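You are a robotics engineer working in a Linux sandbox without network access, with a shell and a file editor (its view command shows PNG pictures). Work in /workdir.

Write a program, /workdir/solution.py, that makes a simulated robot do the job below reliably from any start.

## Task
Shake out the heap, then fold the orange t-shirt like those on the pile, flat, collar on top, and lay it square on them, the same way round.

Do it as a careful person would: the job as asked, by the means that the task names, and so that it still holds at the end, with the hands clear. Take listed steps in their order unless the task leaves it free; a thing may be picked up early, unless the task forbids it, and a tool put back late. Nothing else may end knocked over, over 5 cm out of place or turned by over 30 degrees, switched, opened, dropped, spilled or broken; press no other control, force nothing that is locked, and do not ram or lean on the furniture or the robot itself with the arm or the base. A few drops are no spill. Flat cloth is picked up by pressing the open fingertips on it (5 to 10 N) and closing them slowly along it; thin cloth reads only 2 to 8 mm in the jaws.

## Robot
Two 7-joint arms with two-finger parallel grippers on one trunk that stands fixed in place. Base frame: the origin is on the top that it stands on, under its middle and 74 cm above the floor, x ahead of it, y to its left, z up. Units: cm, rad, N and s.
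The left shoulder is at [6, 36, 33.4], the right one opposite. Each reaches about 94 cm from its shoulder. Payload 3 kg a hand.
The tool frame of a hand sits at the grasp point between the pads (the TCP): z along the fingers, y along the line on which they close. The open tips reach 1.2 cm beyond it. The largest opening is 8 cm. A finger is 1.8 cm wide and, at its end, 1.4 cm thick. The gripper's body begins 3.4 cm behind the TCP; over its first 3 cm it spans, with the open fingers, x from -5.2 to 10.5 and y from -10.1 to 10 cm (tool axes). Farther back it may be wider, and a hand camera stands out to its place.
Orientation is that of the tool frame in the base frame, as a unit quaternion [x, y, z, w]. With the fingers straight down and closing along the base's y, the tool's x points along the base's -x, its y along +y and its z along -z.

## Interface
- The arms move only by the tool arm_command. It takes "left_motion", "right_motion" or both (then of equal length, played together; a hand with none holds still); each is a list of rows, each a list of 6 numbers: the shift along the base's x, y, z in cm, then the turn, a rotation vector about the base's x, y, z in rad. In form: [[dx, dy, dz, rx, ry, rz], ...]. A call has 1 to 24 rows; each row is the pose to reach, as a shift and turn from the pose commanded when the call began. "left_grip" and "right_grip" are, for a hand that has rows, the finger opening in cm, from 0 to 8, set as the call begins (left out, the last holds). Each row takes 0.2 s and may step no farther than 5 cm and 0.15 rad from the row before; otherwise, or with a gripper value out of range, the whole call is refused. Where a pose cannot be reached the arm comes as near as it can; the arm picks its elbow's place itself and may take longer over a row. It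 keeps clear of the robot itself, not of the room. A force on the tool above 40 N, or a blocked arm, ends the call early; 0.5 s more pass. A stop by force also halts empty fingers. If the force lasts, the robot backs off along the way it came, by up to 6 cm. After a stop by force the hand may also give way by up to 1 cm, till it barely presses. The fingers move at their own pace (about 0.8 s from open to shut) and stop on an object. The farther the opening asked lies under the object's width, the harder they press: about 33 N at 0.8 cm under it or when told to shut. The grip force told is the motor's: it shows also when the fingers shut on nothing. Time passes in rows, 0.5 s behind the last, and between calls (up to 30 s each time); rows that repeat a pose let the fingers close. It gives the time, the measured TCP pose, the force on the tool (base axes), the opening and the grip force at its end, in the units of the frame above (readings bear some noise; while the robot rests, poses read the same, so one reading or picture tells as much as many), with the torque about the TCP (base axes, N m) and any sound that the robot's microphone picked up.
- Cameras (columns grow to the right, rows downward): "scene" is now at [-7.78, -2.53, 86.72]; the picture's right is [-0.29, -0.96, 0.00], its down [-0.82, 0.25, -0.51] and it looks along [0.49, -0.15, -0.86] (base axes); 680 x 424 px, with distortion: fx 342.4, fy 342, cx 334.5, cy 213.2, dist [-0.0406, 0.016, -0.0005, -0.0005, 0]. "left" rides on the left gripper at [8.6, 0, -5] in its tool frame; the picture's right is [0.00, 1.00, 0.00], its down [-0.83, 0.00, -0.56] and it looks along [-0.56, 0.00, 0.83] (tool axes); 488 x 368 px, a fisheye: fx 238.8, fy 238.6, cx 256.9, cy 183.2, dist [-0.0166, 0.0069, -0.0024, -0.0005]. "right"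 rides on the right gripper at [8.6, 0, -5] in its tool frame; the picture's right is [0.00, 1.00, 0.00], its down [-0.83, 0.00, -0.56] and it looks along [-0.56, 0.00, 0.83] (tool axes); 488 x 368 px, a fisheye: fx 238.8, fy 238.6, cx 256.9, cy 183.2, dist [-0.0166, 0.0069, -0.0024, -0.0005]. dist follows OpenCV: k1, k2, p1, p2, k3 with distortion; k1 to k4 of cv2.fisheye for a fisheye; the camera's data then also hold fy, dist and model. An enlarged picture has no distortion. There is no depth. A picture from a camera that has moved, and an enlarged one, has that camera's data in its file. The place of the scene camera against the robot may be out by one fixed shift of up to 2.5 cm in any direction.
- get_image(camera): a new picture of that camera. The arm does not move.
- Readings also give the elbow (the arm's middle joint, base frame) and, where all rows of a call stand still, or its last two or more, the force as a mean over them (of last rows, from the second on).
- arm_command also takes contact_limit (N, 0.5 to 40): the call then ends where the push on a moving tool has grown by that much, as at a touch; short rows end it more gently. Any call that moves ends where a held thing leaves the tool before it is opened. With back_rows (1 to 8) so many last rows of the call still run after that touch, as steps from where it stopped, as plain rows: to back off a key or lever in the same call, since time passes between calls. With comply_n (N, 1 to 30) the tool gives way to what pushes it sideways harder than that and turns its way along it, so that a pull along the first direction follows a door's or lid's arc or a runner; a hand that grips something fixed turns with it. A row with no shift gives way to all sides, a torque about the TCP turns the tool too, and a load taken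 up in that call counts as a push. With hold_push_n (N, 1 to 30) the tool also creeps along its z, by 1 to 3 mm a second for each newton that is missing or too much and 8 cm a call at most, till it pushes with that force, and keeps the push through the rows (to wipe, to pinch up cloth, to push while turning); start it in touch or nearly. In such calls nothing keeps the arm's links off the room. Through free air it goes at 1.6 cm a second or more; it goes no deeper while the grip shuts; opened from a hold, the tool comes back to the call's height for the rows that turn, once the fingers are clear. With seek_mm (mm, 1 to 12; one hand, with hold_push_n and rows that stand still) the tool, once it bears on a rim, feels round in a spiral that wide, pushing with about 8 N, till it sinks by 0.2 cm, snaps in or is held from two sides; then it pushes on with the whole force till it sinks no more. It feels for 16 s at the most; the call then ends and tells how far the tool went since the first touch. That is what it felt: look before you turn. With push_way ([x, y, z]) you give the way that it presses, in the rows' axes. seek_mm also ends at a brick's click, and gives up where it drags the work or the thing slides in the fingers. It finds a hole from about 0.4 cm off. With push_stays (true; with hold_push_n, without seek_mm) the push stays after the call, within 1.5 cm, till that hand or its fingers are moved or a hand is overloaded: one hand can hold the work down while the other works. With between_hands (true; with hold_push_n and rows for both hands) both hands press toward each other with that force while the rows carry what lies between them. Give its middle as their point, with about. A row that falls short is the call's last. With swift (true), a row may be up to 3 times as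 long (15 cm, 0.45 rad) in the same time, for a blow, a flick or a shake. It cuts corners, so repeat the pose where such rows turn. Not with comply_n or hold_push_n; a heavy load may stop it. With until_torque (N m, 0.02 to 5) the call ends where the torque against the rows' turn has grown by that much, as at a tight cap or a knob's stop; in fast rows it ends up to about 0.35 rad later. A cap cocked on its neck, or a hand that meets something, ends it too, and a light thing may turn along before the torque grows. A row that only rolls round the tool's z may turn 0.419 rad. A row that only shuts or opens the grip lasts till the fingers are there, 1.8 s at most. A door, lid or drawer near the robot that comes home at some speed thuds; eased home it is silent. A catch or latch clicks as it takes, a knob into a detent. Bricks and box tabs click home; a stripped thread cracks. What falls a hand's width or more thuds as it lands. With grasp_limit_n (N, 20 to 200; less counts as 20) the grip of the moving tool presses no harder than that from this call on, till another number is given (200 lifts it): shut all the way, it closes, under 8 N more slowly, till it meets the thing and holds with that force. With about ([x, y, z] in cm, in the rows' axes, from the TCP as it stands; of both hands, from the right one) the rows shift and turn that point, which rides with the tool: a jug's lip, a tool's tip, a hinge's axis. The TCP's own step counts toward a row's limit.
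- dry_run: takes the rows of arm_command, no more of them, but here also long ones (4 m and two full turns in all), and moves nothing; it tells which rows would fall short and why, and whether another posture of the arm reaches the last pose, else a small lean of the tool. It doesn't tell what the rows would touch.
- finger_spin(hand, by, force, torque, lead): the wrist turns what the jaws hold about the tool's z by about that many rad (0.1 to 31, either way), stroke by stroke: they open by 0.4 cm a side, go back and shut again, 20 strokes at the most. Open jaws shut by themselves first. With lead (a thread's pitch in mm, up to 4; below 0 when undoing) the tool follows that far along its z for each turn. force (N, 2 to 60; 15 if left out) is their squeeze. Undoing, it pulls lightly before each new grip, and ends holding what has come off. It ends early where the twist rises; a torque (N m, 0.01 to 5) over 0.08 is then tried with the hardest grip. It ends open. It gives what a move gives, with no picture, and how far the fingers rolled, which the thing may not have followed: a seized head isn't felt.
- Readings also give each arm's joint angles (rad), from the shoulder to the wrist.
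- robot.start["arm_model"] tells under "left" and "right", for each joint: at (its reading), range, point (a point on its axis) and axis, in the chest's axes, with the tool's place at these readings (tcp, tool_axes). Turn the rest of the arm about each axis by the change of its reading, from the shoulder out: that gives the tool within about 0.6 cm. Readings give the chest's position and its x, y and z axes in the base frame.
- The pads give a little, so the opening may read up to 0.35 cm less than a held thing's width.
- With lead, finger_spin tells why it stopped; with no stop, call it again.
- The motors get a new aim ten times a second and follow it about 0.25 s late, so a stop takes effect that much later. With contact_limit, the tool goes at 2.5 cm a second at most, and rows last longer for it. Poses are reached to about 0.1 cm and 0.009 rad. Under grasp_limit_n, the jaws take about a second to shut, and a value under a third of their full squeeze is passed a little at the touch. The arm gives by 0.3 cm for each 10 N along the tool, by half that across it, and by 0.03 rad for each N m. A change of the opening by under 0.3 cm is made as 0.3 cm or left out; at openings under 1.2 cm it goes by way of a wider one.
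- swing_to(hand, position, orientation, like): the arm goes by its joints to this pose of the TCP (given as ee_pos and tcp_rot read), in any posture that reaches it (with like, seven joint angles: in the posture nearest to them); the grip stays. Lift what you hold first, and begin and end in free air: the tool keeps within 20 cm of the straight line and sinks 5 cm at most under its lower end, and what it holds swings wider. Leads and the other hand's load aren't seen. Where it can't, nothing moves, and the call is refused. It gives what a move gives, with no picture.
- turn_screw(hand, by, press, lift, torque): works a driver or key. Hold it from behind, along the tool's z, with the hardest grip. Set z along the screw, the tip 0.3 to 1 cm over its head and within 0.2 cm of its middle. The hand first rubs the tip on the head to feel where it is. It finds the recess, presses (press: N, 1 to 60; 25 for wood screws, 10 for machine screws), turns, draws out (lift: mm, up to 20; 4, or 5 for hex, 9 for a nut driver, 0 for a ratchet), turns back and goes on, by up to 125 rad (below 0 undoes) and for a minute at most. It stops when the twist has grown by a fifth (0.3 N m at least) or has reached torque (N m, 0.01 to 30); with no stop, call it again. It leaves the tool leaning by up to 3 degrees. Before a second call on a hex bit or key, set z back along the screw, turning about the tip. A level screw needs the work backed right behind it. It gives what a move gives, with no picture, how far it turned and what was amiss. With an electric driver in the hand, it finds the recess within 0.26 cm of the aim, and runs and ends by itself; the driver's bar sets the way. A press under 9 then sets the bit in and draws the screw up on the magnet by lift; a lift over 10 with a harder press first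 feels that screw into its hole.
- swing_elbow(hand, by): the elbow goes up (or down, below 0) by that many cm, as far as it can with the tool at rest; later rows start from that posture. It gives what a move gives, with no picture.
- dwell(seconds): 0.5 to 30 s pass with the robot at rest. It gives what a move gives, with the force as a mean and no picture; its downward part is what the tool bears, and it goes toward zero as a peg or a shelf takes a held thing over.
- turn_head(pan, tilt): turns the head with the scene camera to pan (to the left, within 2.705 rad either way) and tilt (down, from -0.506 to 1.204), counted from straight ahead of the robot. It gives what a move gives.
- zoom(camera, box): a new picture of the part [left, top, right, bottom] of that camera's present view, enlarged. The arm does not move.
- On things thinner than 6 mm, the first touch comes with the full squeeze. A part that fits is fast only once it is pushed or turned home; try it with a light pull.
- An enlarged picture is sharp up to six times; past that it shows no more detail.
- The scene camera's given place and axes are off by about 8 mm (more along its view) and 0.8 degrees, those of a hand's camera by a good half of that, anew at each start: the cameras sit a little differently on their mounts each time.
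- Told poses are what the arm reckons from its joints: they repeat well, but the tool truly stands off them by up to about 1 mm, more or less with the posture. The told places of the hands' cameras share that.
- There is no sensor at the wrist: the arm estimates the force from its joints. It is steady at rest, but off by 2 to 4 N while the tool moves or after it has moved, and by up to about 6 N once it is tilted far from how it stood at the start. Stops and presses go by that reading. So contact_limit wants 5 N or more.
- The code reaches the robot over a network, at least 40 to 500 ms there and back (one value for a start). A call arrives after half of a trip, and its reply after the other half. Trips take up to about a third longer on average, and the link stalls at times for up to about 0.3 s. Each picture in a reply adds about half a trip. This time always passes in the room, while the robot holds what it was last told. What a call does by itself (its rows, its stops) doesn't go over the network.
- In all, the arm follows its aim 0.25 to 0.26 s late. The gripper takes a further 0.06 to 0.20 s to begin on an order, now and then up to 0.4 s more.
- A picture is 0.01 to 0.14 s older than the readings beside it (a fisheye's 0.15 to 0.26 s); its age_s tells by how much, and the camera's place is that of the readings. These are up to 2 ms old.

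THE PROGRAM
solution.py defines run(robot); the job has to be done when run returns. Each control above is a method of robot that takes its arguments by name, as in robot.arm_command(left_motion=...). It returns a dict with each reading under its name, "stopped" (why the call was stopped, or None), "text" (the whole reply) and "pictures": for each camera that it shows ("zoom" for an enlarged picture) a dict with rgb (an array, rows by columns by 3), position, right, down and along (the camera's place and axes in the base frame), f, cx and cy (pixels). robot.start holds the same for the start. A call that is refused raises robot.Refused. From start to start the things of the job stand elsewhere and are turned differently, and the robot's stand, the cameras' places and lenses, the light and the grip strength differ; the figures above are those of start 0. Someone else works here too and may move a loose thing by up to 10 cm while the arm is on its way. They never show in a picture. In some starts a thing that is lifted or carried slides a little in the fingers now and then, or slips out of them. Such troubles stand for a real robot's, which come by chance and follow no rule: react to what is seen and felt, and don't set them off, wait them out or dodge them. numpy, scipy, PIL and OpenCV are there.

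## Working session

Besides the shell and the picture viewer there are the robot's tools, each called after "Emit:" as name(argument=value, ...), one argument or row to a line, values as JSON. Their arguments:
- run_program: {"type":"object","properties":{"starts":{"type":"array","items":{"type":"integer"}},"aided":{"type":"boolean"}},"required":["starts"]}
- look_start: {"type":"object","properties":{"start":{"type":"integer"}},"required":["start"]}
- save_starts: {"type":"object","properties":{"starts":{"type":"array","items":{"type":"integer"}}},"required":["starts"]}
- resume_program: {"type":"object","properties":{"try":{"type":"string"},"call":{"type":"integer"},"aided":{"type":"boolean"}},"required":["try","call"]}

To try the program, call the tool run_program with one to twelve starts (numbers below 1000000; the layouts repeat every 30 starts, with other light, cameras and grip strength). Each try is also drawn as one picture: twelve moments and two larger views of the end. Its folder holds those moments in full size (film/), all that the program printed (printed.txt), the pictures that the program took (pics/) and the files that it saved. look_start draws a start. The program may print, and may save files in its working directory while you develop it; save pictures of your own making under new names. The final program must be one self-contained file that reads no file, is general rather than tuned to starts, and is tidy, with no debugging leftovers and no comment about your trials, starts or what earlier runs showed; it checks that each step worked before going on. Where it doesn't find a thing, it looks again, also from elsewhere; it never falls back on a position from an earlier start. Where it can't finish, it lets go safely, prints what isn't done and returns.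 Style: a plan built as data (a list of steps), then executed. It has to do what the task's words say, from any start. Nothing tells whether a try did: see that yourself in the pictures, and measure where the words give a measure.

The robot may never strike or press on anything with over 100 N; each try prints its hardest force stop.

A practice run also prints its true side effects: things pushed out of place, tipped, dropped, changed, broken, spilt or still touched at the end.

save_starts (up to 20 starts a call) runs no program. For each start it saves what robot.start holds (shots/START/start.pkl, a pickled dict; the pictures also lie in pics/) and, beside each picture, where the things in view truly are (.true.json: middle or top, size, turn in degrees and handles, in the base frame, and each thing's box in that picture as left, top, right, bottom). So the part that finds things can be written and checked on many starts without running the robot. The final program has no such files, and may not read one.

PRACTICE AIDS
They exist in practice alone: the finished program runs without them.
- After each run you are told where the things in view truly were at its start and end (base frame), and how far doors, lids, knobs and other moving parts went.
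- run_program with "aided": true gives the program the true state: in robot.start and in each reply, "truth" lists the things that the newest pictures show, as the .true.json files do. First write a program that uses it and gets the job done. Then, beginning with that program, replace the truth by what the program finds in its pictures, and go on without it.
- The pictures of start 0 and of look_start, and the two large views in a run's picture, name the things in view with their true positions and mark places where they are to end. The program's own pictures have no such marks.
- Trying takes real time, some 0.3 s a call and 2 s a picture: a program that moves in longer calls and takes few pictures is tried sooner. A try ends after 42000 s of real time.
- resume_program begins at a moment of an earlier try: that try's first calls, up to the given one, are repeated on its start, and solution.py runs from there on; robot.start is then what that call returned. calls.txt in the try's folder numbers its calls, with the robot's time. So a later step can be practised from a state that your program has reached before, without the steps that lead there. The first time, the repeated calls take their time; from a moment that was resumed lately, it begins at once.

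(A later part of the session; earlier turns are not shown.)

```bash
cd /workdir/w; cat base.py
```

```text
import copy
import itertools

import cv2
import numpy as np
from scipy.spatial.transform import Rotation as Rot

HANDS = ("left", "right")
OTHER = {"left": "right", "right": "left"}
SHOULDER = {"left": np.array([6.0, 36.0, 33.4]), "right": np.array([6.0, -36.0, 33.4])}
INWARD = {"left": -90.0, "right": 90.0}
DOWN = Rot.from_quat([0, 1, 0, 0])
RES = 4.0
X_TOP, Y_TOP, MAP_SHAPE = 70.0, 62.0, (288, 480)
GRID = np.stack(np.meshgrid(X_TOP - np.arange(MAP_SHAPE[0]) / RES,
                            Y_TOP - np.arange(MAP_SHAPE[1]) / RES, indexing="ij"), -1)


class Trouble(Exception):
    """A step went otherwise than planned."""


# ---------------------------------------------------------------- geometry

def norm(v):
    return np.linalg.norm(v, axis=-1)


def unit(v):
    v = np.asarray(v, float)
    return v / (norm(v) + 1e-9)


def cross(a, b):
    a, b = np.asarray(a), np.asarray(b)
    return a[..., 0] * b[..., 1] - a[..., 1] * b[..., 0]


def heading(v):
    return float(np.degrees(np.arctan2(v[1], v[0])))


def direction(deg):
    return np.array([np.cos(np.radians(deg)), np.sin(np.radians(deg))])


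def wrap(deg, period=360.0):
    return (deg + period / 2) % period - period / 2


def pose(xy, z, yaw, lean=(0.0, 0.0)):
    """TCP place, the way the hand's camera looks, and the way the fingers lean (degrees)."""
    return np.array([xy[0], xy[1], z, yaw, lean[0], lean[1]], float)


def attitude(p):
    lean = Rot.from_rotvec(np.radians([p[5], -p[4], 0.0]))
    return lean * Rot.from_euler("z", p[3], degrees=True) * DOWN


def comfortable(hand, xy, z, lean=(0.0, 0.0)):
    """Whether the arm reaches this with its elbow up and clear of the wall behind it."""
    out = np.asarray(xy, float) - SHOULDER[hand][:2]
    tilt = np.radians(np.dot(lean, unit(out)))
    s, c = np.sin(tilt), np.cos(tilt)
    wrist = np.array([norm(out) - 20.7 * s - 8.8 * c, z + 20.7 * c - 8.8 * s - SHOULDER[hand][2]])
    span = norm(wrist)
    if wrist[0] < 12 or not 21.8 <= span <= 69.5:
        return False
    rise = np.arctan2(wrist[1], wrist[0]) + np.arccos((32.7 ** 2 + span ** 2 - 39.3 ** 2) / (65.4 * span))
    return SHOULDER[hand][0] + 32.7 * np.cos(rise) * unit(out)[0] >= -12.5


def reaching(hand, xy, z, yaw, lean=(0.0, 0.0)):
    """The pose, with the least further lean that makes it comfortable."""
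    out = np.asarray(xy, float) - SHOULDER[hand][:2]
    way = unit(out) * (1 if norm(out) > 45 else -1)
    for more in range(0, 50, 2):
        leant = np.asarray(lean, float) + more * way
        if comfortable(hand, xy, z, leant) or np.dot(leant, way) > 40:
            break
    return pose(xy, z, yaw, leant)


# ---------------------------------------------------------------- pictures

def project(cam, pts):
    d = np.asarray(pts, float) - cam["position"]
    x, y, z = d @ cam["right"], d @ cam["down"], d @ cam["along"]
    k = cam.get("dist")
    if cam.get("model") == "fisheye":
        r = np.hypot(x, y) + 1e-9
        t = np.minimum(np.arctan2(r, z), 1.5)
        g = t * (1 + k[0] * t ** 2 + k[1] * t ** 4 + k[2] * t ** 6 + k[3] * t ** 8) / r
        a, b = g * x, g * y
    else:
        a, b = x / np.maximum(z, 1e-3), y / np.maximum(z, 1e-3)
        if k is not None:
            r2 = np.minimum(a * a + b * b, 4.0)
            g = 1 + k[0] * r2 + k[1] * r2 ** 2 + k[4] * r2 ** 3
            a, b = (a * g + 2 * k[2] * a * b + k[3] * (r2 + 2 * a * a),
                    b * g + k[2] * (r2 + 2 * b * b) + 2 * k[3] * a * b)
    return np.stack([cam["cx"] + cam["f"] * a, cam["cy"] + cam.get("fy", cam["f"]) * b], -1)


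def sample(cam, pts):
    """The colours at a grid of points, and which of them the camera sees past the fingers."""
    uv = project(cam, pts).astype(np.float32)
    rgb = cv2.remap(cam["rgb"], uv[..., 0], uv[..., 1], cv2.INTER_LINEAR)
    h, w = cam["rgb"].shape[:2]
    seen = (uv[..., 0] > 1) & (uv[..., 0] < w - 2) & (uv[..., 1] > 1) & (uv[..., 1] < h - 2)
    if cam.get("model") == "fisheye":
        seen &= (uv[..., 1] < 0.67 * h) & (norm(uv - (cam["cx"], cam["cy"])) < 0.97 * cam["f"])
    return rgb, seen


def top_view(cam, z=0.4):
    return sample(cam, np.dstack([GRID, np.full(MAP_SHAPE, z)]))


def to_pixels(xy):
    xy = np.asarray(xy, float)
    return np.stack([(Y_TOP - xy[..., 1]) * RES, (X_TOP - xy[..., 0]) * RES], -1)


def to_table(px):
    px = np.asarray(px, float)
    return np.stack([X_TOP - px[..., 1] / RES, Y_TOP - px[..., 0] / RES], -1)


def read(chart, xy):
    px = np.rint(to_pixels(xy)).astype(int)
    return chart[np.clip(px[..., 1], 0, MAP_SHAPE[0] - 1), np.clip(px[..., 0], 0, MAP_SHAPE[1] - 1)]


def paint(polygon):
    return cv2.fillPoly(np.zeros(MAP_SHAPE, np.uint8), [np.rint(to_pixels(polygon)).astype(np.int32)], 1) > 0


def warmth(rgb):
    f = cv2.GaussianBlur(rgb.astype(np.float32), (0, 0), 0.7) + 4
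    return (f[..., 0] - f[..., 2]) / f[..., 0], (f[..., 0] - f[..., 1]) / f[..., 0]


def orange(rgb):
    over_blue, over_green = warmth(rgb)
    return (over_blue > 0.42) & (over_green > 0.2)


def disc(cm):
    n = 2 * int(round(cm * RES)) + 1
    return cv2.getStructuringElement(cv2.MORPH_ELLIPSE, (n, n))


def grow(mask, cm):
    op = cv2.dilate if cm > 0 else cv2.erode
    return op(mask.astype(np.uint8), disc(abs(cm))) > 0


def borders(mask):
    return cv2.findContours(mask.astype(np.uint8), cv2.RETR_EXTERNAL, cv2.CHAIN_APPROX_NONE)[0]


def largest(mask):
    """The largest patch, with its holes filled."""
    out = np.zeros(mask.shape, np.uint8)
    if mask.any():
        cv2.drawContours(out, [max(borders(mask), key=cv2.contourArea)], -1, 1, -1)
    return out > 0


def outline(mask):
    return to_table(max(borders(mask), key=cv2.contourArea)[:, 0]) if mask.any() else np.zeros((0, 2))


def white_print(rgb, cloth):
    """The pale, bright marks well inside the cloth."""
    inner = grow(cloth, -1.0)
    if not inner.any():
        return inner
    over_blue = warmth(rgb)[0]
    level = np.median(rgb[..., 0][inner])
    return inner & (over_blue < 0.68 * np.median(over_blue[inner])) & (rgb[..., 0] > 0.8 * level)


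def table_edges(cam):
    """x of the table's far edge and y of its right edge."""
    rgb, seen = top_view(cam, 0.0)
    warm = np.where(seen & ~grow(orange(rgb) & (GRID[..., 1] > -38), 1), warmth(rgb)[0], np.nan)
    xs, ys = GRID[:, 0, 0], GRID[0, :, 1]

    def step(rows, at, lo, hi):
        profile = np.array([np.median(v[np.isfinite(v)]) if np.isfinite(v).any() else np.nan for v in rows])
        jump = np.nan_to_num(np.abs(profile[4:] - profile[:-4])) * ((at[2:-2] > lo) & (at[2:-2] < hi))
        near = np.abs(np.arange(len(jump)) - jump.argmax()) <= 3
        return float(np.average(at[2:-2][near], weights=jump[near] + 1e-9))

    far = step(warm[:, (ys > -38) & (ys < 5)], xs, 46, 66)
    side = step(warm[(xs > 22) & (xs < far - 2)].T, ys, -54, -36)
    return far, side


class View:
    """The cloth within a region, seen from above; each spot is taken from the nearest cameras."""

    def __init__(self, cams, region, z=0.4):
        total, weights = np.zeros(MAP_SHAPE + (3,)), np.zeros(MAP_SHAPE)
        for cam in cams:
            rgb, seen = top_view(cam, z)
            weight = seen * np.exp(-norm(GRID - np.asarray(cam["position"])[:2]) / 2.5)
            total += rgb * weight[..., None]
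            weights += weight
        self.rgb = (total / np.maximum(weights, 1e-30)[..., None]).astype(np.uint8)
        self.known = region & (weights > 0)
        warm = grow(grow(orange(self.rgb) & self.known, -0.25), 0.25)
        self.mask = largest(grow(grow(warm, 0.5), -0.5))
        self.points = GRID[self.mask]
        self.area = len(self.points) / RES ** 2
        self.outline = outline(self.mask)
        self.free = read(grow(self.known, -0.75), self.outline)
        self.centre = self.points.mean(0) if self.area else np.zeros(2)
        self.marks = GRID[white_print(self.rgb, self.mask)]

    def around(self, point, radius=3.5):
        """How much of a disc about the point is cloth, and the way out of that cloth."""
        inside = self.points[norm(self.points - point) < radius]
        return len(inside) / (np.pi * (radius * RES) ** 2), unit(point - inside.mean(0))

    def differs(self, other, point, radius=7.0):
        """The share of the cloth about the point that only one of the two views shows."""
        both = self.known & other.known & (norm(GRID - point) < radius)
        return ((self.mask ^ other.mask) & both).sum() / max(((self.mask | other.mask) & both).sum(), 1)

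    def corners(self):
        """The outline's tips, as (point, way out, sharpness from 0 to 1)."""
        kernel = disc(3.5).astype(np.float32)
        maybe = self.mask | (~self.known & grow(self.mask, 2.0))
        share = read(cv2.filter2D(maybe.astype(np.float32), -1, kernel / kernel.sum()), self.outline)
        found = []
        for i in np.argsort(share):
            point = self.outline[i]
            if share[i] < 0.45 and all(norm(point - other[0]) > 5 for other in found):
                found.append((point, self.around(point)[1], float(np.clip((0.5 - share[i]) / 0.25, 0, 1))))
        return found

    def notch(self, a, b):
        """How deep the outline dips behind the line between two of its points, and where, from 0 to 1."""
        i, j = sorted(int(norm(self.outline - p).argmin()) for p in (a, b))
        stretch = min(self.outline[i:j + 1], np.vstack([self.outline[j:], self.outline[:i + 1]]), key=len)
        way = unit(b - a)
        depth = cross(way, stretch - a) * np.sign(cross(way, self.centre - a))
        return depth.max(), (stretch[depth.argmax()] - a) @ way / norm(b - a)

    def extreme(self, point, out, slack, radius=4.0):
        """The outline's outermost point near the given one; slack is the cost of going sideways."""
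        d = self.outline - point
        score = np.where(norm(d) < radius, d @ out - slack * np.abs(cross(d, out)), -np.inf)
        return self.outline[score.argmax()] if np.isfinite(score).any() else None


# ---------------------------------------------------------------- the shirt's outline

# u runs across the shirt from its middle, v from the hem to the collar.
HALF = np.array([(15.3, 0), (15.4, 24), (19.4, 23.6), (24.8, 32), (15, 38.3), (5.7, 42.6), (3, 41.6)])
PATTERN = np.vstack([HALF, HALF[::-1] * (-1, 1)])
HEM, SLEEVE, SHOULDER_SEAM = HALF[0], HALF[3], HALF[4]
AREA = cv2.contourArea(PATTERN.astype(np.float32))
PIVOT = np.array([0.0, 21.0])


def misfit_chart():
    """The cost of an outline point by its place on the pattern: low on the border, high outside."""
    inside = paint(PATTERN - PIVOT + GRID.mean((0, 1))).astype(np.uint8)
    d = (cv2.distanceTransform(1 - inside, cv2.DIST_L2, 5) - cv2.distanceTransform(inside, cv2.DIST_L2, 5)) / RES
    return np.minimum(np.abs(d) / 2.0, 1) + np.clip((d - 2.0) / 2.5, 0, 2)


MISFIT = misfit_chart()


class Shape:
    """The flat shirt at a place on the table; angle is the way from its hem to its collar."""

    def __init__(self, middle, angle):
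        self.middle, self.angle = np.asarray(middle, float), angle
        self.axes = np.array([direction(angle - 90), direction(angle)])

    def place(self, uv):
        return self.middle + (np.asarray(uv, float) - PIVOT) @ self.axes

    def own(self, xy):
        return (np.asarray(xy, float) - self.middle) @ self.axes.T + PIVOT

    def covered(self, view, polygon):
        part = paint(self.place(polygon)) & view.known
        return (part & view.mask).sum() / max(part.sum(), 1)

    def spilt(self, view):
        return (view.mask & ~grow(paint(self.place(PATTERN)), 1.5)).sum() / RES ** 2

    def matched(self, view):
        """The length of the outline that runs along the pattern's border."""
        cost = read(MISFIT, self.own(view.outline[view.free]) - PIVOT + GRID.mean((0, 1)))
        return (cost < 0.65).sum() * 1.1 / RES


def fit_shape(view, guess=None):
    points, origin = view.outline[view.free][::4], GRID.mean((0, 1))

    def search(middle, angles, reach, step):
        steps = np.arange(-reach, reach + 1e-6, step)
        shifts = np.stack(np.meshgrid(steps, steps), -1).reshape(-1, 2)
        for angle in angles:
            axes = Shape(middle, angle).axes
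            cost = read(MISFIT, (points - middle) @ axes.T - shifts[:, None] + origin).mean(1)
            yield cost.min(), Shape(middle + shifts[cost.argmin()] @ axes, angle)

    if guess is None:
        rough = search(view.centre, range(0, 360, 5), 12, 1.2)
    else:
        rough = search(guess.middle, guess.angle + np.arange(-16, 17, 4), 7, 1.0)
    rough = sorted(rough, key=lambda found: found[0])[:5]
    fine = [found for _, s in rough for found in search(s.middle, s.angle + np.arange(-3, 4), 1.2, 0.3)]
    return min(fine, key=lambda found: found[0])[1]


# ---------------------------------------------------------------- the arms

class Rig:
    """Moves the hands through poses, in as few calls as the rows allow."""

    def __init__(self, robot):
        self.robot = robot
        self.state = robot.start
        self.at = {h: pose(self.tcp(h), 0, INWARD[h] / 2) for h in HANDS}
        for h in HANDS:
            self.settle(h)

    def tcp(self, hand):
        return np.array(self.state[hand + "_ee_pos"], float)

    def width(self, hand):
        return self.state[hand + "_width"]

    def settle(self, hand):
        """Takes the measured pose as the one that the hand is at."""
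        turn = Rot.from_quat(self.state[hand + "_tcp_rot"])
        fingers = turn.apply([0, 0, 1])
        lean = unit(fingers[:2]) * np.degrees(np.arccos(np.clip(-fingers[2], -1, 1)))
        upright = attitude(pose((0, 0), 0, 0, lean)) * DOWN.inv()
        yaw = heading((upright.inv() * turn).apply([-1, 0, 0]))
        last = self.at[hand][3]
        self.at[hand] = pose(self.tcp(hand), self.tcp(hand)[2], last + wrap(yaw - last), lean)

    def picture(self, camera):
        reply = self.robot.get_image(camera=camera)
        note_truth(reply)
        return reply["pictures"][camera]

    def closeup(self, scene, pts):
        """An enlarged picture, by the scene camera, of the space about these points."""
        uv = project(scene, pts).reshape(-1, 2)
        size = np.array(scene["rgb"].shape[1::-1])
        box = np.r_[np.clip(uv.min(0), 0, size - 40), np.clip(uv.max(0), 40, size)]
        reply = self.robot.zoom(camera="scene", box=[int(v) for v in box])
        note_truth(reply)
        return reply["pictures"]["zoom"]

    def command(self, **args):
        self.state = self.robot.arm_command(**args)
        log_call(self.state, args)
        return self.state["stopped"]

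    def rows(self, legs, hands, step, turn):
        """Cuts legs of {hand: pose} into rows of at most `step` cm and `turn` rad."""
        now, rows = {h: self.at[h] for h in hands}, []
        for leg in legs:
            goal = {h: leg.get(h, now[h]) for h in hands}
            n = max(max(norm(goal[h][:3] - now[h][:3]) / step,
                        np.radians(norm(goal[h][3:] - now[h][3:])) / turn) for h in hands)
            n = max(1, int(np.ceil(n - 1e-6)))
            rows += [{h: now[h] + (goal[h] - now[h]) * (i + 1) / n for h in hands} for i in range(n)]
            now = goal
        return rows

    def motion(self, hand, rows):
        back = Rot.from_quat(self.state[hand + "_tcp_rot"]).inv()
        return np.array([np.r_[r[hand][:3] - self.tcp(hand), (attitude(r[hand]) * back).as_rotvec()] for r in rows])

    def feasible(self, *legs):
        """Whether the arms, by the robot's own reckoning, can run through these legs."""
        hands = [h for h in HANDS if any(h in leg for leg in legs)]
        step = 6.0
        while len(rows := self.rows(legs, hands, step, step / 20)) > 24:
            step *= 1.25
        text = self.robot.dry_run(**{h + "_motion": self.motion(h, rows).tolist() for h in hands})["text"]
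        log("  DRY", len(rows), text[:330].replace("\n", " | "))
        return "fall short" not in text

    def move(self, *legs, step=4.8, rest=0, grip=None, **options):
        """Runs through legs of {hand: pose}; gives the reason if it is stopped or falls short."""
        hands = [h for h in HANDS if any(h in leg for leg in legs) or h in (grip or {})]
        scale = 3 if options.get("swift") else 1
        rows = self.rows(legs, hands, step, 0.13 * scale)
        rows += rows[-1:] * rest
        args = {h + "_grip": float(w) for h, w in (grip or {}).items()}
        detours = 0
        while rows:
            motion = {h: self.motion(h, rows[:24]) for h in hands}
            wide = np.any([norm(m[:, 3:]) > 2.2 for m in motion.values()], axis=0)
            n = max(wide.argmax(), 1) if wide.any() else len(wide)
            args.update({h + "_motion": self.legal(m[:n], scale).tolist() for h, m in motion.items()})
            stopped, args = self.command(**args, **options), {}
            off = [max(norm(self.tcp(h) - row[h][:3]) for h in hands) for row in rows[:n]]
            if not stopped and off[-1] < 1.5:
                self.at.update({h: rows[n - 1][h].copy() for h in hands})
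                rows = rows[n:]
                continue
            for h in hands:
                self.settle(h)
            log("  OFF", {h: np.round(rows[n - 1][h]).tolist() for h in hands}, self.state["text"][:300].replace("\n", " | ")) if not options.get("contact_limit") else None
            rows, detours = rows[int(np.argmin(off)) + 1:], detours + 1
            if stopped or not rows or detours > 2:
                return stopped or "a hand fell short of its pose"
            rows = self.rows(rows[min(2, len(rows) - 1):], hands, step + 0.01, 0.131 * scale)
        return None

    @staticmethod
    def legal(motion, scale):
        last = np.zeros(6)
        for row in motion:
            for part, limit in ((slice(0, 3), 4.98 * scale), (slice(3, 6), 0.149 * scale)):
                d = row[part] - last[part]
                row[part] = last[part] + d * min(1.0, limit / (norm(d) + 1e-9))
            last = row
        return motion

    def still(self, hands, rows=1, grip=None, **options):
        args = {h + "_motion": [[0.0] * 6] * rows for h in hands}
        if grip is not None:
            args.update({h + "_grip": float(grip) for h in hands})
        stopped = self.command(**args, **options)
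        for h in hands:
            self.at[h][:3] = self.tcp(h)
        return stopped

    def shifted(self, hand, by):
        p = self.at[hand].copy()
        p[:3] += by
        return p
```

```bash
cd /workdir/w; cat job.py
```

```text
# ---------------------------------------------------------------- grips

BITE = 1.3
GAP = 13.4
YAWS = {"left": (-155, 25), "right": (-25, 155)}


class Grip:
    """A pinch that lies `depth` inside the outline's point `tip`; `out` is the way out of the cloth."""

    def __init__(self, tip, out, depth=2.2, slack=0.3, pads=None, opening=4.0):
        self.tip, self.out, self.depth, self.slack = tip, unit(out), depth, slack
        self.pads, self.opening = pads, opening
        self.yaw, self.lean, self.tilt, self.thick = 0.0, 0.0, 0.0, 0.0

    @property
    def xy(self):
        return self.tip - self.depth * self.out

    def taken_by(self, hand, yaw, lean=0.0):
        """This grip with a yaw and the comfortable lean nearest to the given one, or None."""
        grip = copy.copy(self)
        for grip.lean in sorted(range(-26, 20, 2), key=lambda a: abs(a - lean)):
            grip.yaw = yaw
            if comfortable(hand, grip.xy, 1.5, grip.lean * direction(yaw)):
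                return grip
        return None

    def pose(self, height):
        """The hand's pose with the fingertips that high over the cloth."""
        z = 1.5 + self.thick + 0.8 * abs(np.sin(np.radians(self.lean))) + height
        return pose(self.xy, z, self.yaw, self.lean * direction(self.yaw) - self.tilt * self.out)

    def fingers(self):
        return self.xy + np.outer((1, -1), direction(self.yaw + 90)) * (self.opening / 2 + 0.7)

    def caught(self):
        """The spot of the cloth that comes to lie at the shut fingertips."""
        closing = direction(self.yaw + 90)
        return self.xy - 0.4 * self.opening * closing * np.sign(closing @ self.out)


def arms_apart(left, right):
    """How far the two arms keep from each other, seen from above, with their hands at these places."""
    t = np.linspace(0, 1, 25)[:, None]
    a = SHOULDER["left"][:2] * (1 - t) + left * t
    b = SHOULDER["right"][:2] * (1 - t) + right * t
    return norm(a[:, None] - b).min()


def line_angle(left, right):
    return -90 + wrap(heading(right - left) + 90)


def as_pair(left, right):
    """The two grips as the hands would take them, or None if they can't."""
    angle = line_angle(left.xy, right.xy)
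    if abs(angle + 90) > 105 or arms_apart(left.xy, right.xy) < 13:
        return None
    pair = {}
    for hand, grip, turn in (("left", left, 0), ("right", right, 180)):
        turns = (0, 20, -20, 40, -40, 60, -60) if grip.pads is None else (wrap(grip.pads - angle, 180),)
        ways = (grip.taken_by(hand, float(np.clip(angle + turn + more, *YAWS[hand]))) for more in turns)
        pair[hand] = next(filter(None, ways), None)
    return pair if all(pair.values()) else None


def wide(middle, z, angle, span):
    """Both hands `span` apart, the right one toward `angle` from the left, their cameras outward."""
    half = direction(angle) * span / 2
    return {"left": reaching("left", middle - half, z, angle), "right": reaching("right", middle + half, z, angle + 180)}


def tight(middle, z, angle, lean=(0.0, 0.0), apart=10.0, span=GAP):
    """Both hands close together, their wrists leaning apart and both giving way as far as one must."""
    way = direction(angle)
    poses = {"left": pose(middle - way * span / 2, z, angle, lean + apart * way),
             "right": pose(middle + way * span / 2, z, angle + 180, lean - apart * way)}
    more = max((reaching(h, p[:2], z, p[3], p[4:]) - p for h, p in poses.items()), key=norm)
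    return {h: p + more for h, p in poses.items()}


def arc(rope, turn, lands):
    """Distance past the crease and height of a hand that has turned a flap of this length over by `turn`."""
    past = -rope * np.cos(np.radians(turn)) + (1.1 if turn == 180 else 0.8 if turn > 90 else 0)
    return past, max(1.5 + (lands - 1.5) * min(turn / 90, 1), 1.4 + 0.85 * rope * np.sin(np.radians(turn)))


class Box:
    """The rectangle about a folded shirt; `way` is its axis nearest to the given way."""

    def __init__(self, view, way):
        along = np.roll(view.outline, 12, 0) - view.outline
        angle = np.degrees(np.angle(np.exp(4j * np.arctan2(along[:, 1], along[:, 0])).sum())) / 4
        self.angle = heading(way) + wrap(angle - heading(way), 90)
        self.across, self.way = axes = np.array([direction(self.angle - 90), direction(self.angle)])
        own = view.points @ axes.T
        low, high = np.percentile(own, [4, 96], axis=0)
        self.middle = (low + high) / 2 @ axes
        self.width, self.length = size = (high - low) / 0.92
        self.fill = view.area / size.prod()
        self.jut = (np.abs(own - (low + high) / 2) - size / 2).max()
        self.corners = self.middle + np.array([(1, 1), (1, -1), (-1, -1), (-1, 1)]) * size / 2 @ axes


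class Pile(Box):
    """The top of the pile from two pictures; `way` runs from its collar to its fold."""

    def __init__(self, cams):
        self.region = (GRID[..., 1] > 8) & (GRID[..., 0] > 12) & (GRID[..., 0] < 56)
        patch = grow(View(cams[:1], self.region, 4.0).mask, -2.5)
        if patch.sum() < 60 * RES ** 2:
            raise Trouble("the pile is not in sight")
        heights = np.arange(1.0, 16.0, 0.25)
        spots = GRID[patch][None]

        def detail(cam, z):
            blue = sample(cam, np.dstack([spots, np.full(spots.shape[:2], z)]))[0][0, :, 2].astype(float)
            return (blue - blue.mean()) / (blue.std() + 1e-9)

        self.z = heights[np.argmax([(detail(cams[0], z) * detail(cams[1], z)).mean() for z in heights])]
        self.view = view = View(cams, self.region, self.z - 0.5)
        way = np.linalg.eigh(np.cov(view.points.T))[1][:, 1]
        toward_fold = view.marks.mean(0) - view.centre if len(view.marks) else np.array([1.0, 0.0])
        super().__init__(view, way * np.sign(way @ toward_fold))
        log("pile", self.middle.round(1), self.z, "%.1f x %.1f way %.0f print %.1f fill %.2f jut %.1f" % (self.width, self.length, self.angle, len(view.marks) / RES ** 2, self.fill, self.jut))
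        show("pile", view.rgb, view.mask, [], [self.corners])


# ---------------------------------------------------------------- the job

SURVEY = {"left": pose((35, 2), 42, -90), "right": pose((36, -30), 42, 90)}
ASIDE = {"left": pose((42, 30), 30, -90), "right": pose((42, -55), 30, 90)}
HANG = np.array([44.0, -13.0])


class Job:
    def __init__(self, robot):
        self.robot, self.rig = robot, Rig(robot)
        self.holding = set()
        self.view = None
        self.laid = None
        self.held_line = None
        self.failed = []

    # ---- small moves

    def go(self, *legs, **options):
        stopped = self.rig.move(*legs, **options)
        self.check_hold()
        if stopped:
            raise Trouble(stopped)

    def check_hold(self):
        lost = {h for h in self.holding if self.rig.width(h) < 0.08}
        self.holding -= lost
        if lost:
            raise Trouble("the cloth slipped from the fingers")

    def let_go(self, sweeps, opening=4.0):
        """Opens the fingers, and gives the legs that draw them off along their sweeps and up."""
        rig = self.rig
        self.holding.clear()
        rig.still(HANDS, 1, grip=opening)
        swept = {h: rig.shifted(h, np.r_[sweeps[h], 0.3]) for h in HANDS}
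        return [{h: reaching(h, p[:2], p[2] + rise, p[3], p[4:]) for h, p in swept.items()} for rise in (0, 9)]

    def recover(self):
        """Puts down over the table whatever is still held, and frees the hands."""
        rig = self.rig
        if self.holding:
            hand = sorted(self.holding)[0]
            other = OTHER[hand]
            rig.move({hand: reaching(hand, rig.at[hand][:2], 48, rig.at[hand][3], rig.at[hand][4:]),
                      other: reaching(other, rig.at[other][:2], 44, rig.at[other][3], rig.at[other][4:])}, grip={other: 5})
            rig.move({hand: reaching(hand, (42, -24 if hand == "left" else -2), 48, INWARD[hand]), other: ASIDE[other]},
                     {hand: reaching(hand, (38, -2 if hand == "left" else -24), 6, INWARD[hand])})
            self.holding.clear()
            self.laid = self.held_line = None
        rig.still(HANDS, 1, grip=5)
        rig.move({h: reaching(h, rig.at[h][:2], max(rig.at[h][2], 16), rig.at[h][3], rig.at[h][4:]) for h in HANDS})
        self.view = None

    def to_survey(self, *before):
        rig = self.rig
        stopped = rig.move(*before, SURVEY)
        if stopped:
            for h in HANDS:
                rig.move({h: reaching(h, rig.at[h][:2], max(rig.at[h][2], 25), rig.at[h][3])})
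            stopped = rig.move(SURVEY)
        for h in self.posture:
            if rig.at[h][2] > 20 and (stopped or abs(rig.state[h + "_joint angles"][2] - self.posture[h][2]) > 0.6):
                log("SWING", h)
                try:
                    rig.state = self.robot.swing_to(hand=h, position=SURVEY[h][:3].tolist(), like=self.posture[h],
                                                    orientation=attitude(SURVEY[h]).as_quat().tolist())
                    rig.at[h] = SURVEY[h].copy()
                except self.robot.Refused:
                    rig.settle(h)

    def survey(self, *before, z=0.4):
        self.to_survey(*before)
        self.view = View([self.rig.picture(h) for h in HANDS], self.region, z)
        if self.view.area < 60:
            raise Trouble("the shirt is not in sight")
        return self.view

    def on_table(self, xy, margin=2.2):
        return xy[0] < self.far - margin and xy[1] > self.side + margin

    def hover(self, grips):
        return {h: reaching(h, g.xy, 14 + g.thick, g.yaw, g.lean * direction(g.yaw)) for h, g in grips.items()}

    def aim(self, hand, grip, flat):
        """Corrects a grip by a close picture, so that it lies on the table with a finger on the cloth."""
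        close = View([self.rig.picture(hand)], self.region, 0.4 + grip.thick)
        tip = close.extreme(grip.tip, grip.out, grip.slack, 3.5)
        show("close", close.rgb, close.mask, [grip.tip] + ([] if tip is None else [tip]))
        log("  aim", hand, None if tip is None else (tip - grip.tip).round(1), "%.2f" % close.differs(self.view, grip.tip))
        if tip is None or (flat and close.differs(self.view, grip.tip) > 0.45):
            raise Trouble("the cloth is no longer where it was")
        grip.tip = tip if grip.slack < 1 else grip.tip + grip.out * ((tip - grip.tip) @ grip.out)
        while not (self.on_table(grip.xy) and read(close.mask | ~close.known, grip.fingers()).any()):
            grip.depth += 0.25
            if grip.depth > 8:
                raise Trouble("a grip lies off the table")

    def pinch(self, grips, *before, flat=True):
        """Looks closely at each grip's place, presses the open fingers on it and shuts them."""
        rig = self.rig
        todo = dict(grips)
        for _ in range(3):
            self.go(*before, self.hover(todo), grip={h: g.opening for h, g in todo.items()})
            for h, g in todo.items():
                self.aim(h, g, flat)
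            self.go(*({h: g.pose(height) for h, g in todo.items()} for height in (3.5, 1.1, 0.3)))
            rig.still(todo, 3 + int(3 * max(g.thick for g in todo.values())), hold_push_n=7)
            rig.still(todo, 1, grip=0, hold_push_n=7)
            self.holding |= {h for h in todo if rig.width(h) > 0.1}
            log("PINCH", {h: (g.xy.round(1).tolist(), round(float(g.depth), 1), round(g.yaw), g.lean, rig.width(h)) for h, g in todo.items()})
            todo, before, flat = {h: g for h, g in todo.items() if h not in self.holding}, (), False
            if not todo:
                return
            for g in todo.values():
                g.depth += 0.5
        raise Trouble("the fingers did not catch the cloth")

    # ---- finding things

    def find_pile(self, *before):
        cams = []
        for x in (36, 50):
            self.go(*before, {"left": pose((x, 25), 40, -90, (0, 20))})
            cams.append(self.rig.picture("left"))
            before = ()
        return Pile(cams)

    def look_around(self):
        self.posture = {}
        self.to_survey()
        self.posture = {h: list(self.rig.state[h + "_joint angles"]) for h in HANDS}
        self.robot.turn_head(pan=-0.1, tilt=0.85)
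        self.scene = self.rig.picture("scene")
        self.far, self.side = table_edges(self.rig.picture("right"))
        self.pile = self.find_pile()
        self.pile_side = self.pile.view.outline[:, 1].min()
        self.left_end = float(np.clip(self.pile_side - 7.5, 7, 14))
        table = (GRID[..., 0] < self.far + 0.3) & (GRID[..., 0] > 10) & (GRID[..., 1] > self.side + 0.3)
        self.region = table & (GRID[..., 1] < 24) & ~grow(self.pile.view.mask, 3.0)
        log("table %.1f %.1f left_end %.1f" % (self.far, self.side, self.left_end))

    # ---- shaking out

    def single_grip(self, view, hands, merit):
        """The best of the outline's tips that one of these hands can pinch, the pads along the tip."""
        tips = view.corners() + [(p, view.around(p)[1], 0.0) for p in view.outline[::12]]
        for point, out, _ in sorted(tips, key=lambda tip: -merit(*tip)):
            for hand in hands:
                yaw = INWARD[hand] + np.clip(wrap(heading(out) - INWARD[hand], 180), -75, 75)
                grip = Grip(point, out, 1.9).taken_by(hand, yaw)
                if grip and self.on_table(point, 1) and not self.has_failed([grip]):
                    return hand, grip
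        raise Trouble("no tip of the cloth is in reach")

    def has_failed(self, grips):
        return any(len(spots) == len(grips) and norm(spots - [g.tip for g in grips]).max() < 4 for spots in self.failed)

    def attempt(self, grips, *before, **options):
        """Pinches, and remembers the places for as long as that has not led anywhere."""
        self.failed.append(np.array([g.tip for g in grips.values()]))
        self.pinch(grips, *before, **options)

    def shake_out(self):
        """Shakes the shirt from one hand, trails its lowest tip on the table and takes that with the other."""
        rig, view = self.rig, self.view or self.survey()
        hand, grip = self.single_grip(view, ("right", "left"), lambda p, out, sharp: norm(p - view.centre) + 5 * sharp)
        other = OTHER[hand]
        show("heap", view.rgb, view.mask, [grip.xy])
        self.attempt({hand: grip}, {**self.hover({hand: grip}), other: ASIDE[other]}, flat=False)
        way = np.array([0.0, 1.0 if hand == "left" else -1.0])
        start = np.array([43.0, -29.0 if hand == "left" else 10.0])

        def along(cm, z):
            return {hand: reaching(hand, start + cm * way, z, INWARD[hand])}

        self.go({hand: rig.shifted(hand, (0, 0, 10))}, along(0, 56))
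        self.go(*(along(0, z) for z in (42, 56, 42, 56)), step=14.5, swift=True)
        self.go(along(0, 49), along(27, 37), {**along(49, 17), other: pose(start + 9 * way, 30, INWARD[other])})
        self.view = view = View([rig.picture(other)], self.region)
        if view.area < 20:
            raise Trouble("the trailing end is not in sight")
< truncated lines 312-416 >
...in ((hem_hand, 0.8, 4.5), (sleeve_hand, 4.6, 13.0))})
        held = {hem_hand: (hem, hem, 2.9), sleeve_hand: (sleeve, landing, 3.4)}
        creases = {h: self.crease(spot[1]) for h, (spot, _, _) in held.items()}
        self.go(*self.fold_side(shape, near, held, creases, (90, 130, 180), {h: 20 for h in HANDS}), step=3.0)
        self.laid, self.near, self.held_line = shape, near, (ends["left"], ends["right"])
        self.survey(*self.let_go({h: 3.5 * inward for h in HANDS}))

    def landmarks(self, view, shape, side):
        """Grips at the hem corner, the upper sleeve edge and the sleeve tip of a side, each with its flaw."""
        def way(u, v):
            return np.array([u * side, v]) @ shape.axes

        found = {}
        corner = shape.place(HEM * (side, 1))
        tip = view.extreme(corner, unit(way(1, -1)), 0.3, 8.0)
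        if tip is not None:
            step = way(BITE, -1.7)
            square = norm(tip - corner) < 3 and view.around(tip)[1] @ unit(way(1, -1)) > 0.9
            grip = Grip(tip, step, norm(step), pads=shape.angle) if square else Grip(tip, view.around(tip)[1])
            found["hem"] = grip, norm(tip - corner)
        cuff = shape.place(SLEEVE * (side, 1))
        tip = view.extreme(cuff, way(1, 0), 0.6, 7.0 if self.on_table(cuff, 0) else 14.0)
        if tip is not None:
            found["sleeve"] = Grip(tip, view.around(tip)[1]), norm(tip - cuff) * (1 if self.on_table(cuff, 0) else 0.4)
        out = unit(way(0.65, 0.76))
        for u in (19.5, 18.5, 17.5, 16.5, 15.5):
            spot = shape.place((side * u, np.interp(u, (SHOULDER_SEAM[0], SLEEVE[0]), (SHOULDER_SEAM[1], SLEEVE[1]))))
            tip = view.extreme(spot, out, 3.0, 3.5)
            if tip is not None and self.on_table(tip, 1.4) and view.around(tip)[1] @ out > 0.85:
                found["shoulder"] = Grip(tip, out, BITE, 3.0, heading(out) + 90), norm(tip - spot) + 0.8 * (19.5 - u)
                break
        return found

    def face_down(self, view):
        return len(view.marks) < 0.15 * len(self.pile.view.marks)

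    def fresh(self, *spots):
        """How far the farthest of these spots lies from the edge that was held last."""
        if not self.held_line:
            return 15.0
        left, right = self.held_line
        return max(abs(cross(unit(right - left), spot - left)) for spot in spots)

    def pairs_by_shape(self, view, shape):
        """Pairs of grips on a shirt that lies mostly open, as (merit, pair, hem hand, by the shoulder)."""
        sides = {side: self.landmarks(view, shape, side) for side in (1, -1) if not (self.laid and side == self.near)}
        for marks in sides.values():
            for name, worth in (("shoulder", 11), ("sleeve", 9)):
                if name in marks and "hem" in marks:
                    (hem, flaw), (upper, other_flaw) = marks["hem"], marks[name]
                    for hem_hand, pair in (("left", as_pair(hem, upper)), ("right", as_pair(upper, hem))):
                        if pair:
                            left, right = pair["left"].xy, pair["right"].xy
                            keeps_face = cross(right - left, shape.middle - left) > 0
                            merit = worth - 0.5 * (flaw + other_flaw) + 1.0 * (keeps_face == self.face_down(view))
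                            merit -= 5 * (self.fresh(left, right) < 11)
                            yield merit, pair, hem_hand, name == "shoulder"
        hems = [marks["hem"] for marks in sides.values() if "hem" in marks]
        if len(hems) == 2:
            grips = [Grip(g.tip, g.out, 2.4) for g, _ in hems]
            for pair in filter(None, (as_pair(*grips), as_pair(*grips[::-1]))):
                yield 4.5 - 0.3 * (hems[0][1] + hems[1][1]), pair, None, False

    def pairs_by_tips(self, view):
        """Pairs of neighbouring tips of the outline, best where they lie far from the edge held last."""
        tips = [tip for tip in view.corners() if tip[0][0] < self.far + 0.5]
        for a, b in itertools.permutations(tips, 2):
            span = norm(a[0] - b[0])
            pair = as_pair(Grip(a[0], a[1]), Grip(b[0], b[1])) if 18 < span < 44 else None
            if pair:
                beside = cross(unit(b[0] - a[0]), view.points[::16] - a[0])
                cut_off = min((beside > 1).mean(), (beside < -1).mean())
                fresh = self.fresh(a[0], b[0])
                depth, place = view.notch(a[0], b[0])
                armpit = 2.5 < depth < 11 and abs(place - 0.5) > 0.1 and span > 23
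                merit = 1.3 * (a[2] + b[2]) - 5 * cut_off + fresh / 12 - abs(span - 29) / 12 + 1.2 * armpit
                yield merit, pair, None, False

    def choose_pair(self, view, shape):
        options = list(self.pairs_by_tips(view))
        if view.area > 0.5 * AREA and shape.matched(view) > 62:
            options += self.pairs_by_shape(view, shape)
        options = [o for o in sorted(options, key=lambda o: -o[0]) if not self.has_failed(o[1].values())]
        log("options", [(round(float(o[0]), 1), o[2], o[3]) for o in options[:6]])
        for _, pair, hem_hand, by_shoulder in options[:6]:
            low = {h: g.pose(0) for h, g in pair.items()}
            if self.rig.feasible(self.hover(pair), low, *self.raising(low["left"][:3], low["right"][:3])[:2]):
                return pair, hem_hand, by_shoulder
        return None, None, False

    def near_edge(self, view, shape):
        """How far the folded side lies from the shirt's middle, at distances from the hem."""
        own = shape.own(view.points) * (self.near, 1)
        vs = np.arange(3.0, 39.0, 3.5)
        return vs, np.array([own[abs(own[:, 1] - v) < 1.5, 0].max(initial=0) for v in vs])

    def side_is_folded(self, view, shape):
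        if not self.laid:
            return False
        vs, edge = self.near_edge(view, shape)
        far_half = np.vstack([(-5, 1), HALF[:-1] * 0.95 + (0, 1), (-5, 39)]) * (-self.near, 1)
        marks = self.landmarks(view, shape, -self.near)
        off = edge - self.crease(vs)
        log("folded? face_down", self.face_down(view), "print %.1f cover %.2f off" % (len(view.marks) / RES ** 2, shape.covered(view, far_half)), off.round(1), {k: round(float(m[1]), 1) for k, m in marks.items()})
        return (self.face_down(view) and shape.covered(view, far_half) > 0.95 and np.abs(off).max() < 3.0
                and all(name in marks and marks[name][1] < 2.5 for name in ("hem", "shoulder")))

    def spread(self):
        """Takes the shirt up again and again till it lies open, face down, with its near side folded."""
        best = stalls = 0
        for _ in range(12):
            try:
                view = self.view or self.survey()
                self.shape = shape = fit_shape(view, self.laid)
                share = view.area / AREA
                log("ROUND t=%.0f area %.2f matched %.0f spilt %.0f angle %.0f middle" % (self.rig.state["t"], share, shape.matched(view), shape.spilt(view), shape.angle), shape.middle.round(1), "laid", self.laid and self.laid.middle.round(1))
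                show("survey", view.rgb, view.mask, [c[0] for c in view.corners()], [shape.place(PATTERN)])
                if self.side_is_folded(view, shape):
                    return
                if wall() > LIMIT: raise KeyboardInterrupt
                if self.laid and shape.matched(view) < 70:
                    self.laid, shape = None, fit_shape(view)
                stalls = 0 if share > min(best + 0.05, 0.68) else stalls + 1
                best = max(best, share)
                pair, hem_hand, by_shoulder = self.choose_pair(view, shape) if share > 0.26 and stalls < 2 else (None,) * 3
                if not pair:
                    best = stalls = 0
                    self.shake_out()
                    continue
                show("pair", view.rgb, view.mask, [g.xy for g in pair.values()])
                self.attempt(pair, flat=share > 0.6)
                self.lift()
                self.lay(hem_hand, by_shoulder)
            except Trouble as trouble:
                log("TROUBLE", trouble)
                self.recover()
        raise Trouble("the shirt would not lie open")

    def fold_far_side(self):
        view, shape, far = self.view, self.shape, -self.near
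        marks = self.landmarks(view, shape, far)
        hem, shoulder = marks["hem"][0], marks["shoulder"][0]
        hem_hand = "left" if hem.tip[1] > shoulder.tip[1] else "right"
        pair = as_pair(*((hem, shoulder) if hem_hand == "left" else (shoulder, hem)))
        if not pair:
            raise Trouble("the far side is out of reach")
        vs, edge = self.near_edge(view, shape)
        near_line = np.polyfit(vs, edge, 1)
        self.pinch(pair)
        outward, up = far * shape.axes[0], shape.axes[1]
        shift = 3.0 * outward
        if hem_hand == "left":
            shift = 7.0 * outward + up * np.clip(hem.tip[1] + 8.5 - self.pile_side, 0, 3)
        held, creases = {}, {}
        for h, g in pair.items():
            spot = shape.own(g.caught()) * (far, 1) + (0, -0.5 if h == hem_hand else 1.0)
            held[h] = spot, spot, 3.0 if h == hem_hand else 3.8
            creases[h] = 1.5 * self.crease(spot[1]) - 0.5 * np.polyval(near_line, spot[1])
        self.shape = shape = Shape(shape.middle + shift, shape.angle)
        log("FAR", held, creases)
        drawn = {h: reaching(h, shape.place(spot * (far, 1)), 2.3, pair[h].yaw) for h, (spot, _, _) in held.items()}
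        tilts = {hem_hand: 20, OTHER[hem_hand]: 6}
        self.go(drawn, *self.fold_side(shape, far, held, creases, (45, 90, 130, 180), tilts), step=2.6)
        self.survey(*self.let_go({hem_hand: -3.5 * outward, OTHER[hem_hand]: 3.0 * up}), z=0.7)
        self.measure("strip", up)

    def measure(self, name, way):
        self.box = box = Box(self.view, way)
        log("MEASURE", name, box.middle.round(1), "%.0f %.1f x %.1f fill %.2f jut %.1f" % (box.angle, box.width, box.length, box.fill, box.jut))
        show(name, self.view.rgb, self.view.mask, [], [box.corners])
        self.rig.closeup(self.scene, np.dstack([GRID, np.zeros(MAP_SHAPE)])[50:210:20, 170:430:20])

    def take_end(self, far_hand, thick, tilt, opening):
        """Pinches both corners of the end opposite the collar; gives the way from the left hand to the right."""
        box, view = self.box, self.view
        outward = box.across * np.sign(box.across[0])
        angle = line_angle(np.zeros(2), outward if far_hand == "right" else -outward)
        end = view.points[(view.points - box.middle) @ box.way < 5 - box.length / 2]
        middle = box.middle - box.way * box.length / 2 + outward * np.median((end - box.middle) @ outward)
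        pair, lean = {}, 12
        for hand, side in ((OTHER[far_hand], -1), (far_hand, 1)):
            grip = Grip(middle + side * outward * GAP / 2, -box.way, BITE * opening / 4, 3.0, opening=opening)
            grip.thick, grip.tilt = thick, tilt
            pair[hand] = grip.taken_by(hand, angle + (180 if hand == "right" else 0), lean)
            if not pair[hand]:
                raise Trouble("the end of the shirt is out of reach")
            lean = 24 - pair[hand].lean
        self.pinch(pair, tight(middle + 7 * outward, 26, angle, span=28))
        return angle

    def hands_middle(self):
        return (self.rig.at["left"][:2] + self.rig.at["right"][:2]) / 2

    def part_hands(self, angle, *before):
        """The legs that take the hands out of their tight pair."""
        middle = np.mean([p[:2] for p in before[-1].values()], axis=0)
        return [*before, tight(middle + 7 * direction(angle) * np.sign(direction(angle)[0]), 28, angle, span=28)]

    def fold_in_half(self):
        box = self.box
        angle = self.take_end("left", 0.25, 2.5, 4.0)
        start, up = self.hands_middle(), box.way
        crease = box.length - (self.pile.length - 1.2)
        rope = crease - (BITE + 1.6) - 0.8
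        legs = []
        for turn in (30, 60, 90, 120, 150, 180):
            past, z = arc(rope, turn, 5.0)
            legs.append(tight(start + (rope + past) * up, z, angle, -up * 20 * turn / 180, span=GAP + 0.6))
        self.go(*legs, step=3.2)
        self.survey(*self.part_hands(angle, *self.let_go({h: 3.5 * up for h in HANDS})), z=1.2)
        self.measure("packet", up)

    def lay_on_pile(self):
        rig, box = self.rig, self.box
        self.pile = pile = self.find_pile()
        rig.move(SURVEY)
        angle = self.take_end("left" if box.way[1] < 0 else "right", 0.8, 5.0, 4.5)
        start, up, rope, span = self.hands_middle(), box.way, box.length + 0.5, GAP + 0.6
        high, goal = pile.z + rope + 6, line_angle(np.zeros(2), direction(pile.angle - 90))
        self.go(tight(start + 2 * up, 7, angle, span=span), tight(start + 8 * up, 18, angle, span=span),
                tight(np.array([40, start[1] + 8 * up[1]]), high, angle, span=span), step=3.0)
        rig.picture("scene")
        self.go(tight(np.array([42.0, 4.0]), high, goal, span=span), step=3.0)
        rig.picture("scene")

        def over(s, z, lean):
            return tight(pile.middle + s * pile.way, pile.z + z, goal, -lean * pile.way, span=span)

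        edge = pile.length / 2
        self.go(over(3, rope + 5, 35), step=3.5)
        for back, lean in ((0.5, 45), (0.5, 65), (2, 45), (2, 65), (3.5, 50), (3.5, 70), (5, 60), (7, 60)):
            legs = [over(back - edge, rope + 3.5, lean), over(back - edge, rope - 0.5, lean),
                    over(max(back + 1, 4) - edge, rope - 2.5, lean), over(2, 11.5, 45), over(edge - 3, 5.5, 40), over(edge - 0.5, 3.4, 40)]
            if rig.feasible(*legs):
                break
        log("PLACE", back, lean)
        self.go(legs[0], step=3.0, rest=3)
        self.go(*legs[1:], step=2.2)
        legs = self.let_go({h: 3.0 * pile.way for h in HANDS}, 4.5)
        self.go(*legs, {"left": pose((46, 40), 30, -90, (0, 10)), "right": pose((46, 5), 32, 90)}, {"right": ASIDE["right"]})
        done = self.find_pile()
        log("DONE offset", ((done.middle - pile.middle) @ np.array([pile.across, pile.way]).T).round(1), "turn %.0f" % wrap(done.angle - pile.angle))
        self.go({"left": pose((45, 2), 40, -90)})
        self.robot.turn_head(pan=0.55, tilt=0.95)
        rig.closeup(rig.picture("scene"), np.array([[*(pile.middle + d), 4] for d in ((18, 18), (-18, -18), (18, -18), (-18, 18))]))


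LIMIT = 6000


def run(robot):
    job = Job(robot)
    try:
        job.look_around()
        try:
            job.shake_out()
        except Trouble as trouble:
            log("TROUBLE", trouble)
            job.recover()
        for step in (job.spread, job.fold_far_side, job.fold_in_half, job.lay_on_pile):
            log("STEP", step.__name__)
            step()
    except (Trouble, KeyboardInterrupt) as trouble:
        log("END", trouble)
        print(trouble)
    except Exception:
        log(traceback.format_exc())
        print(traceback.format_exc()[-200:])
    print("wall %.0f" % wall())
```

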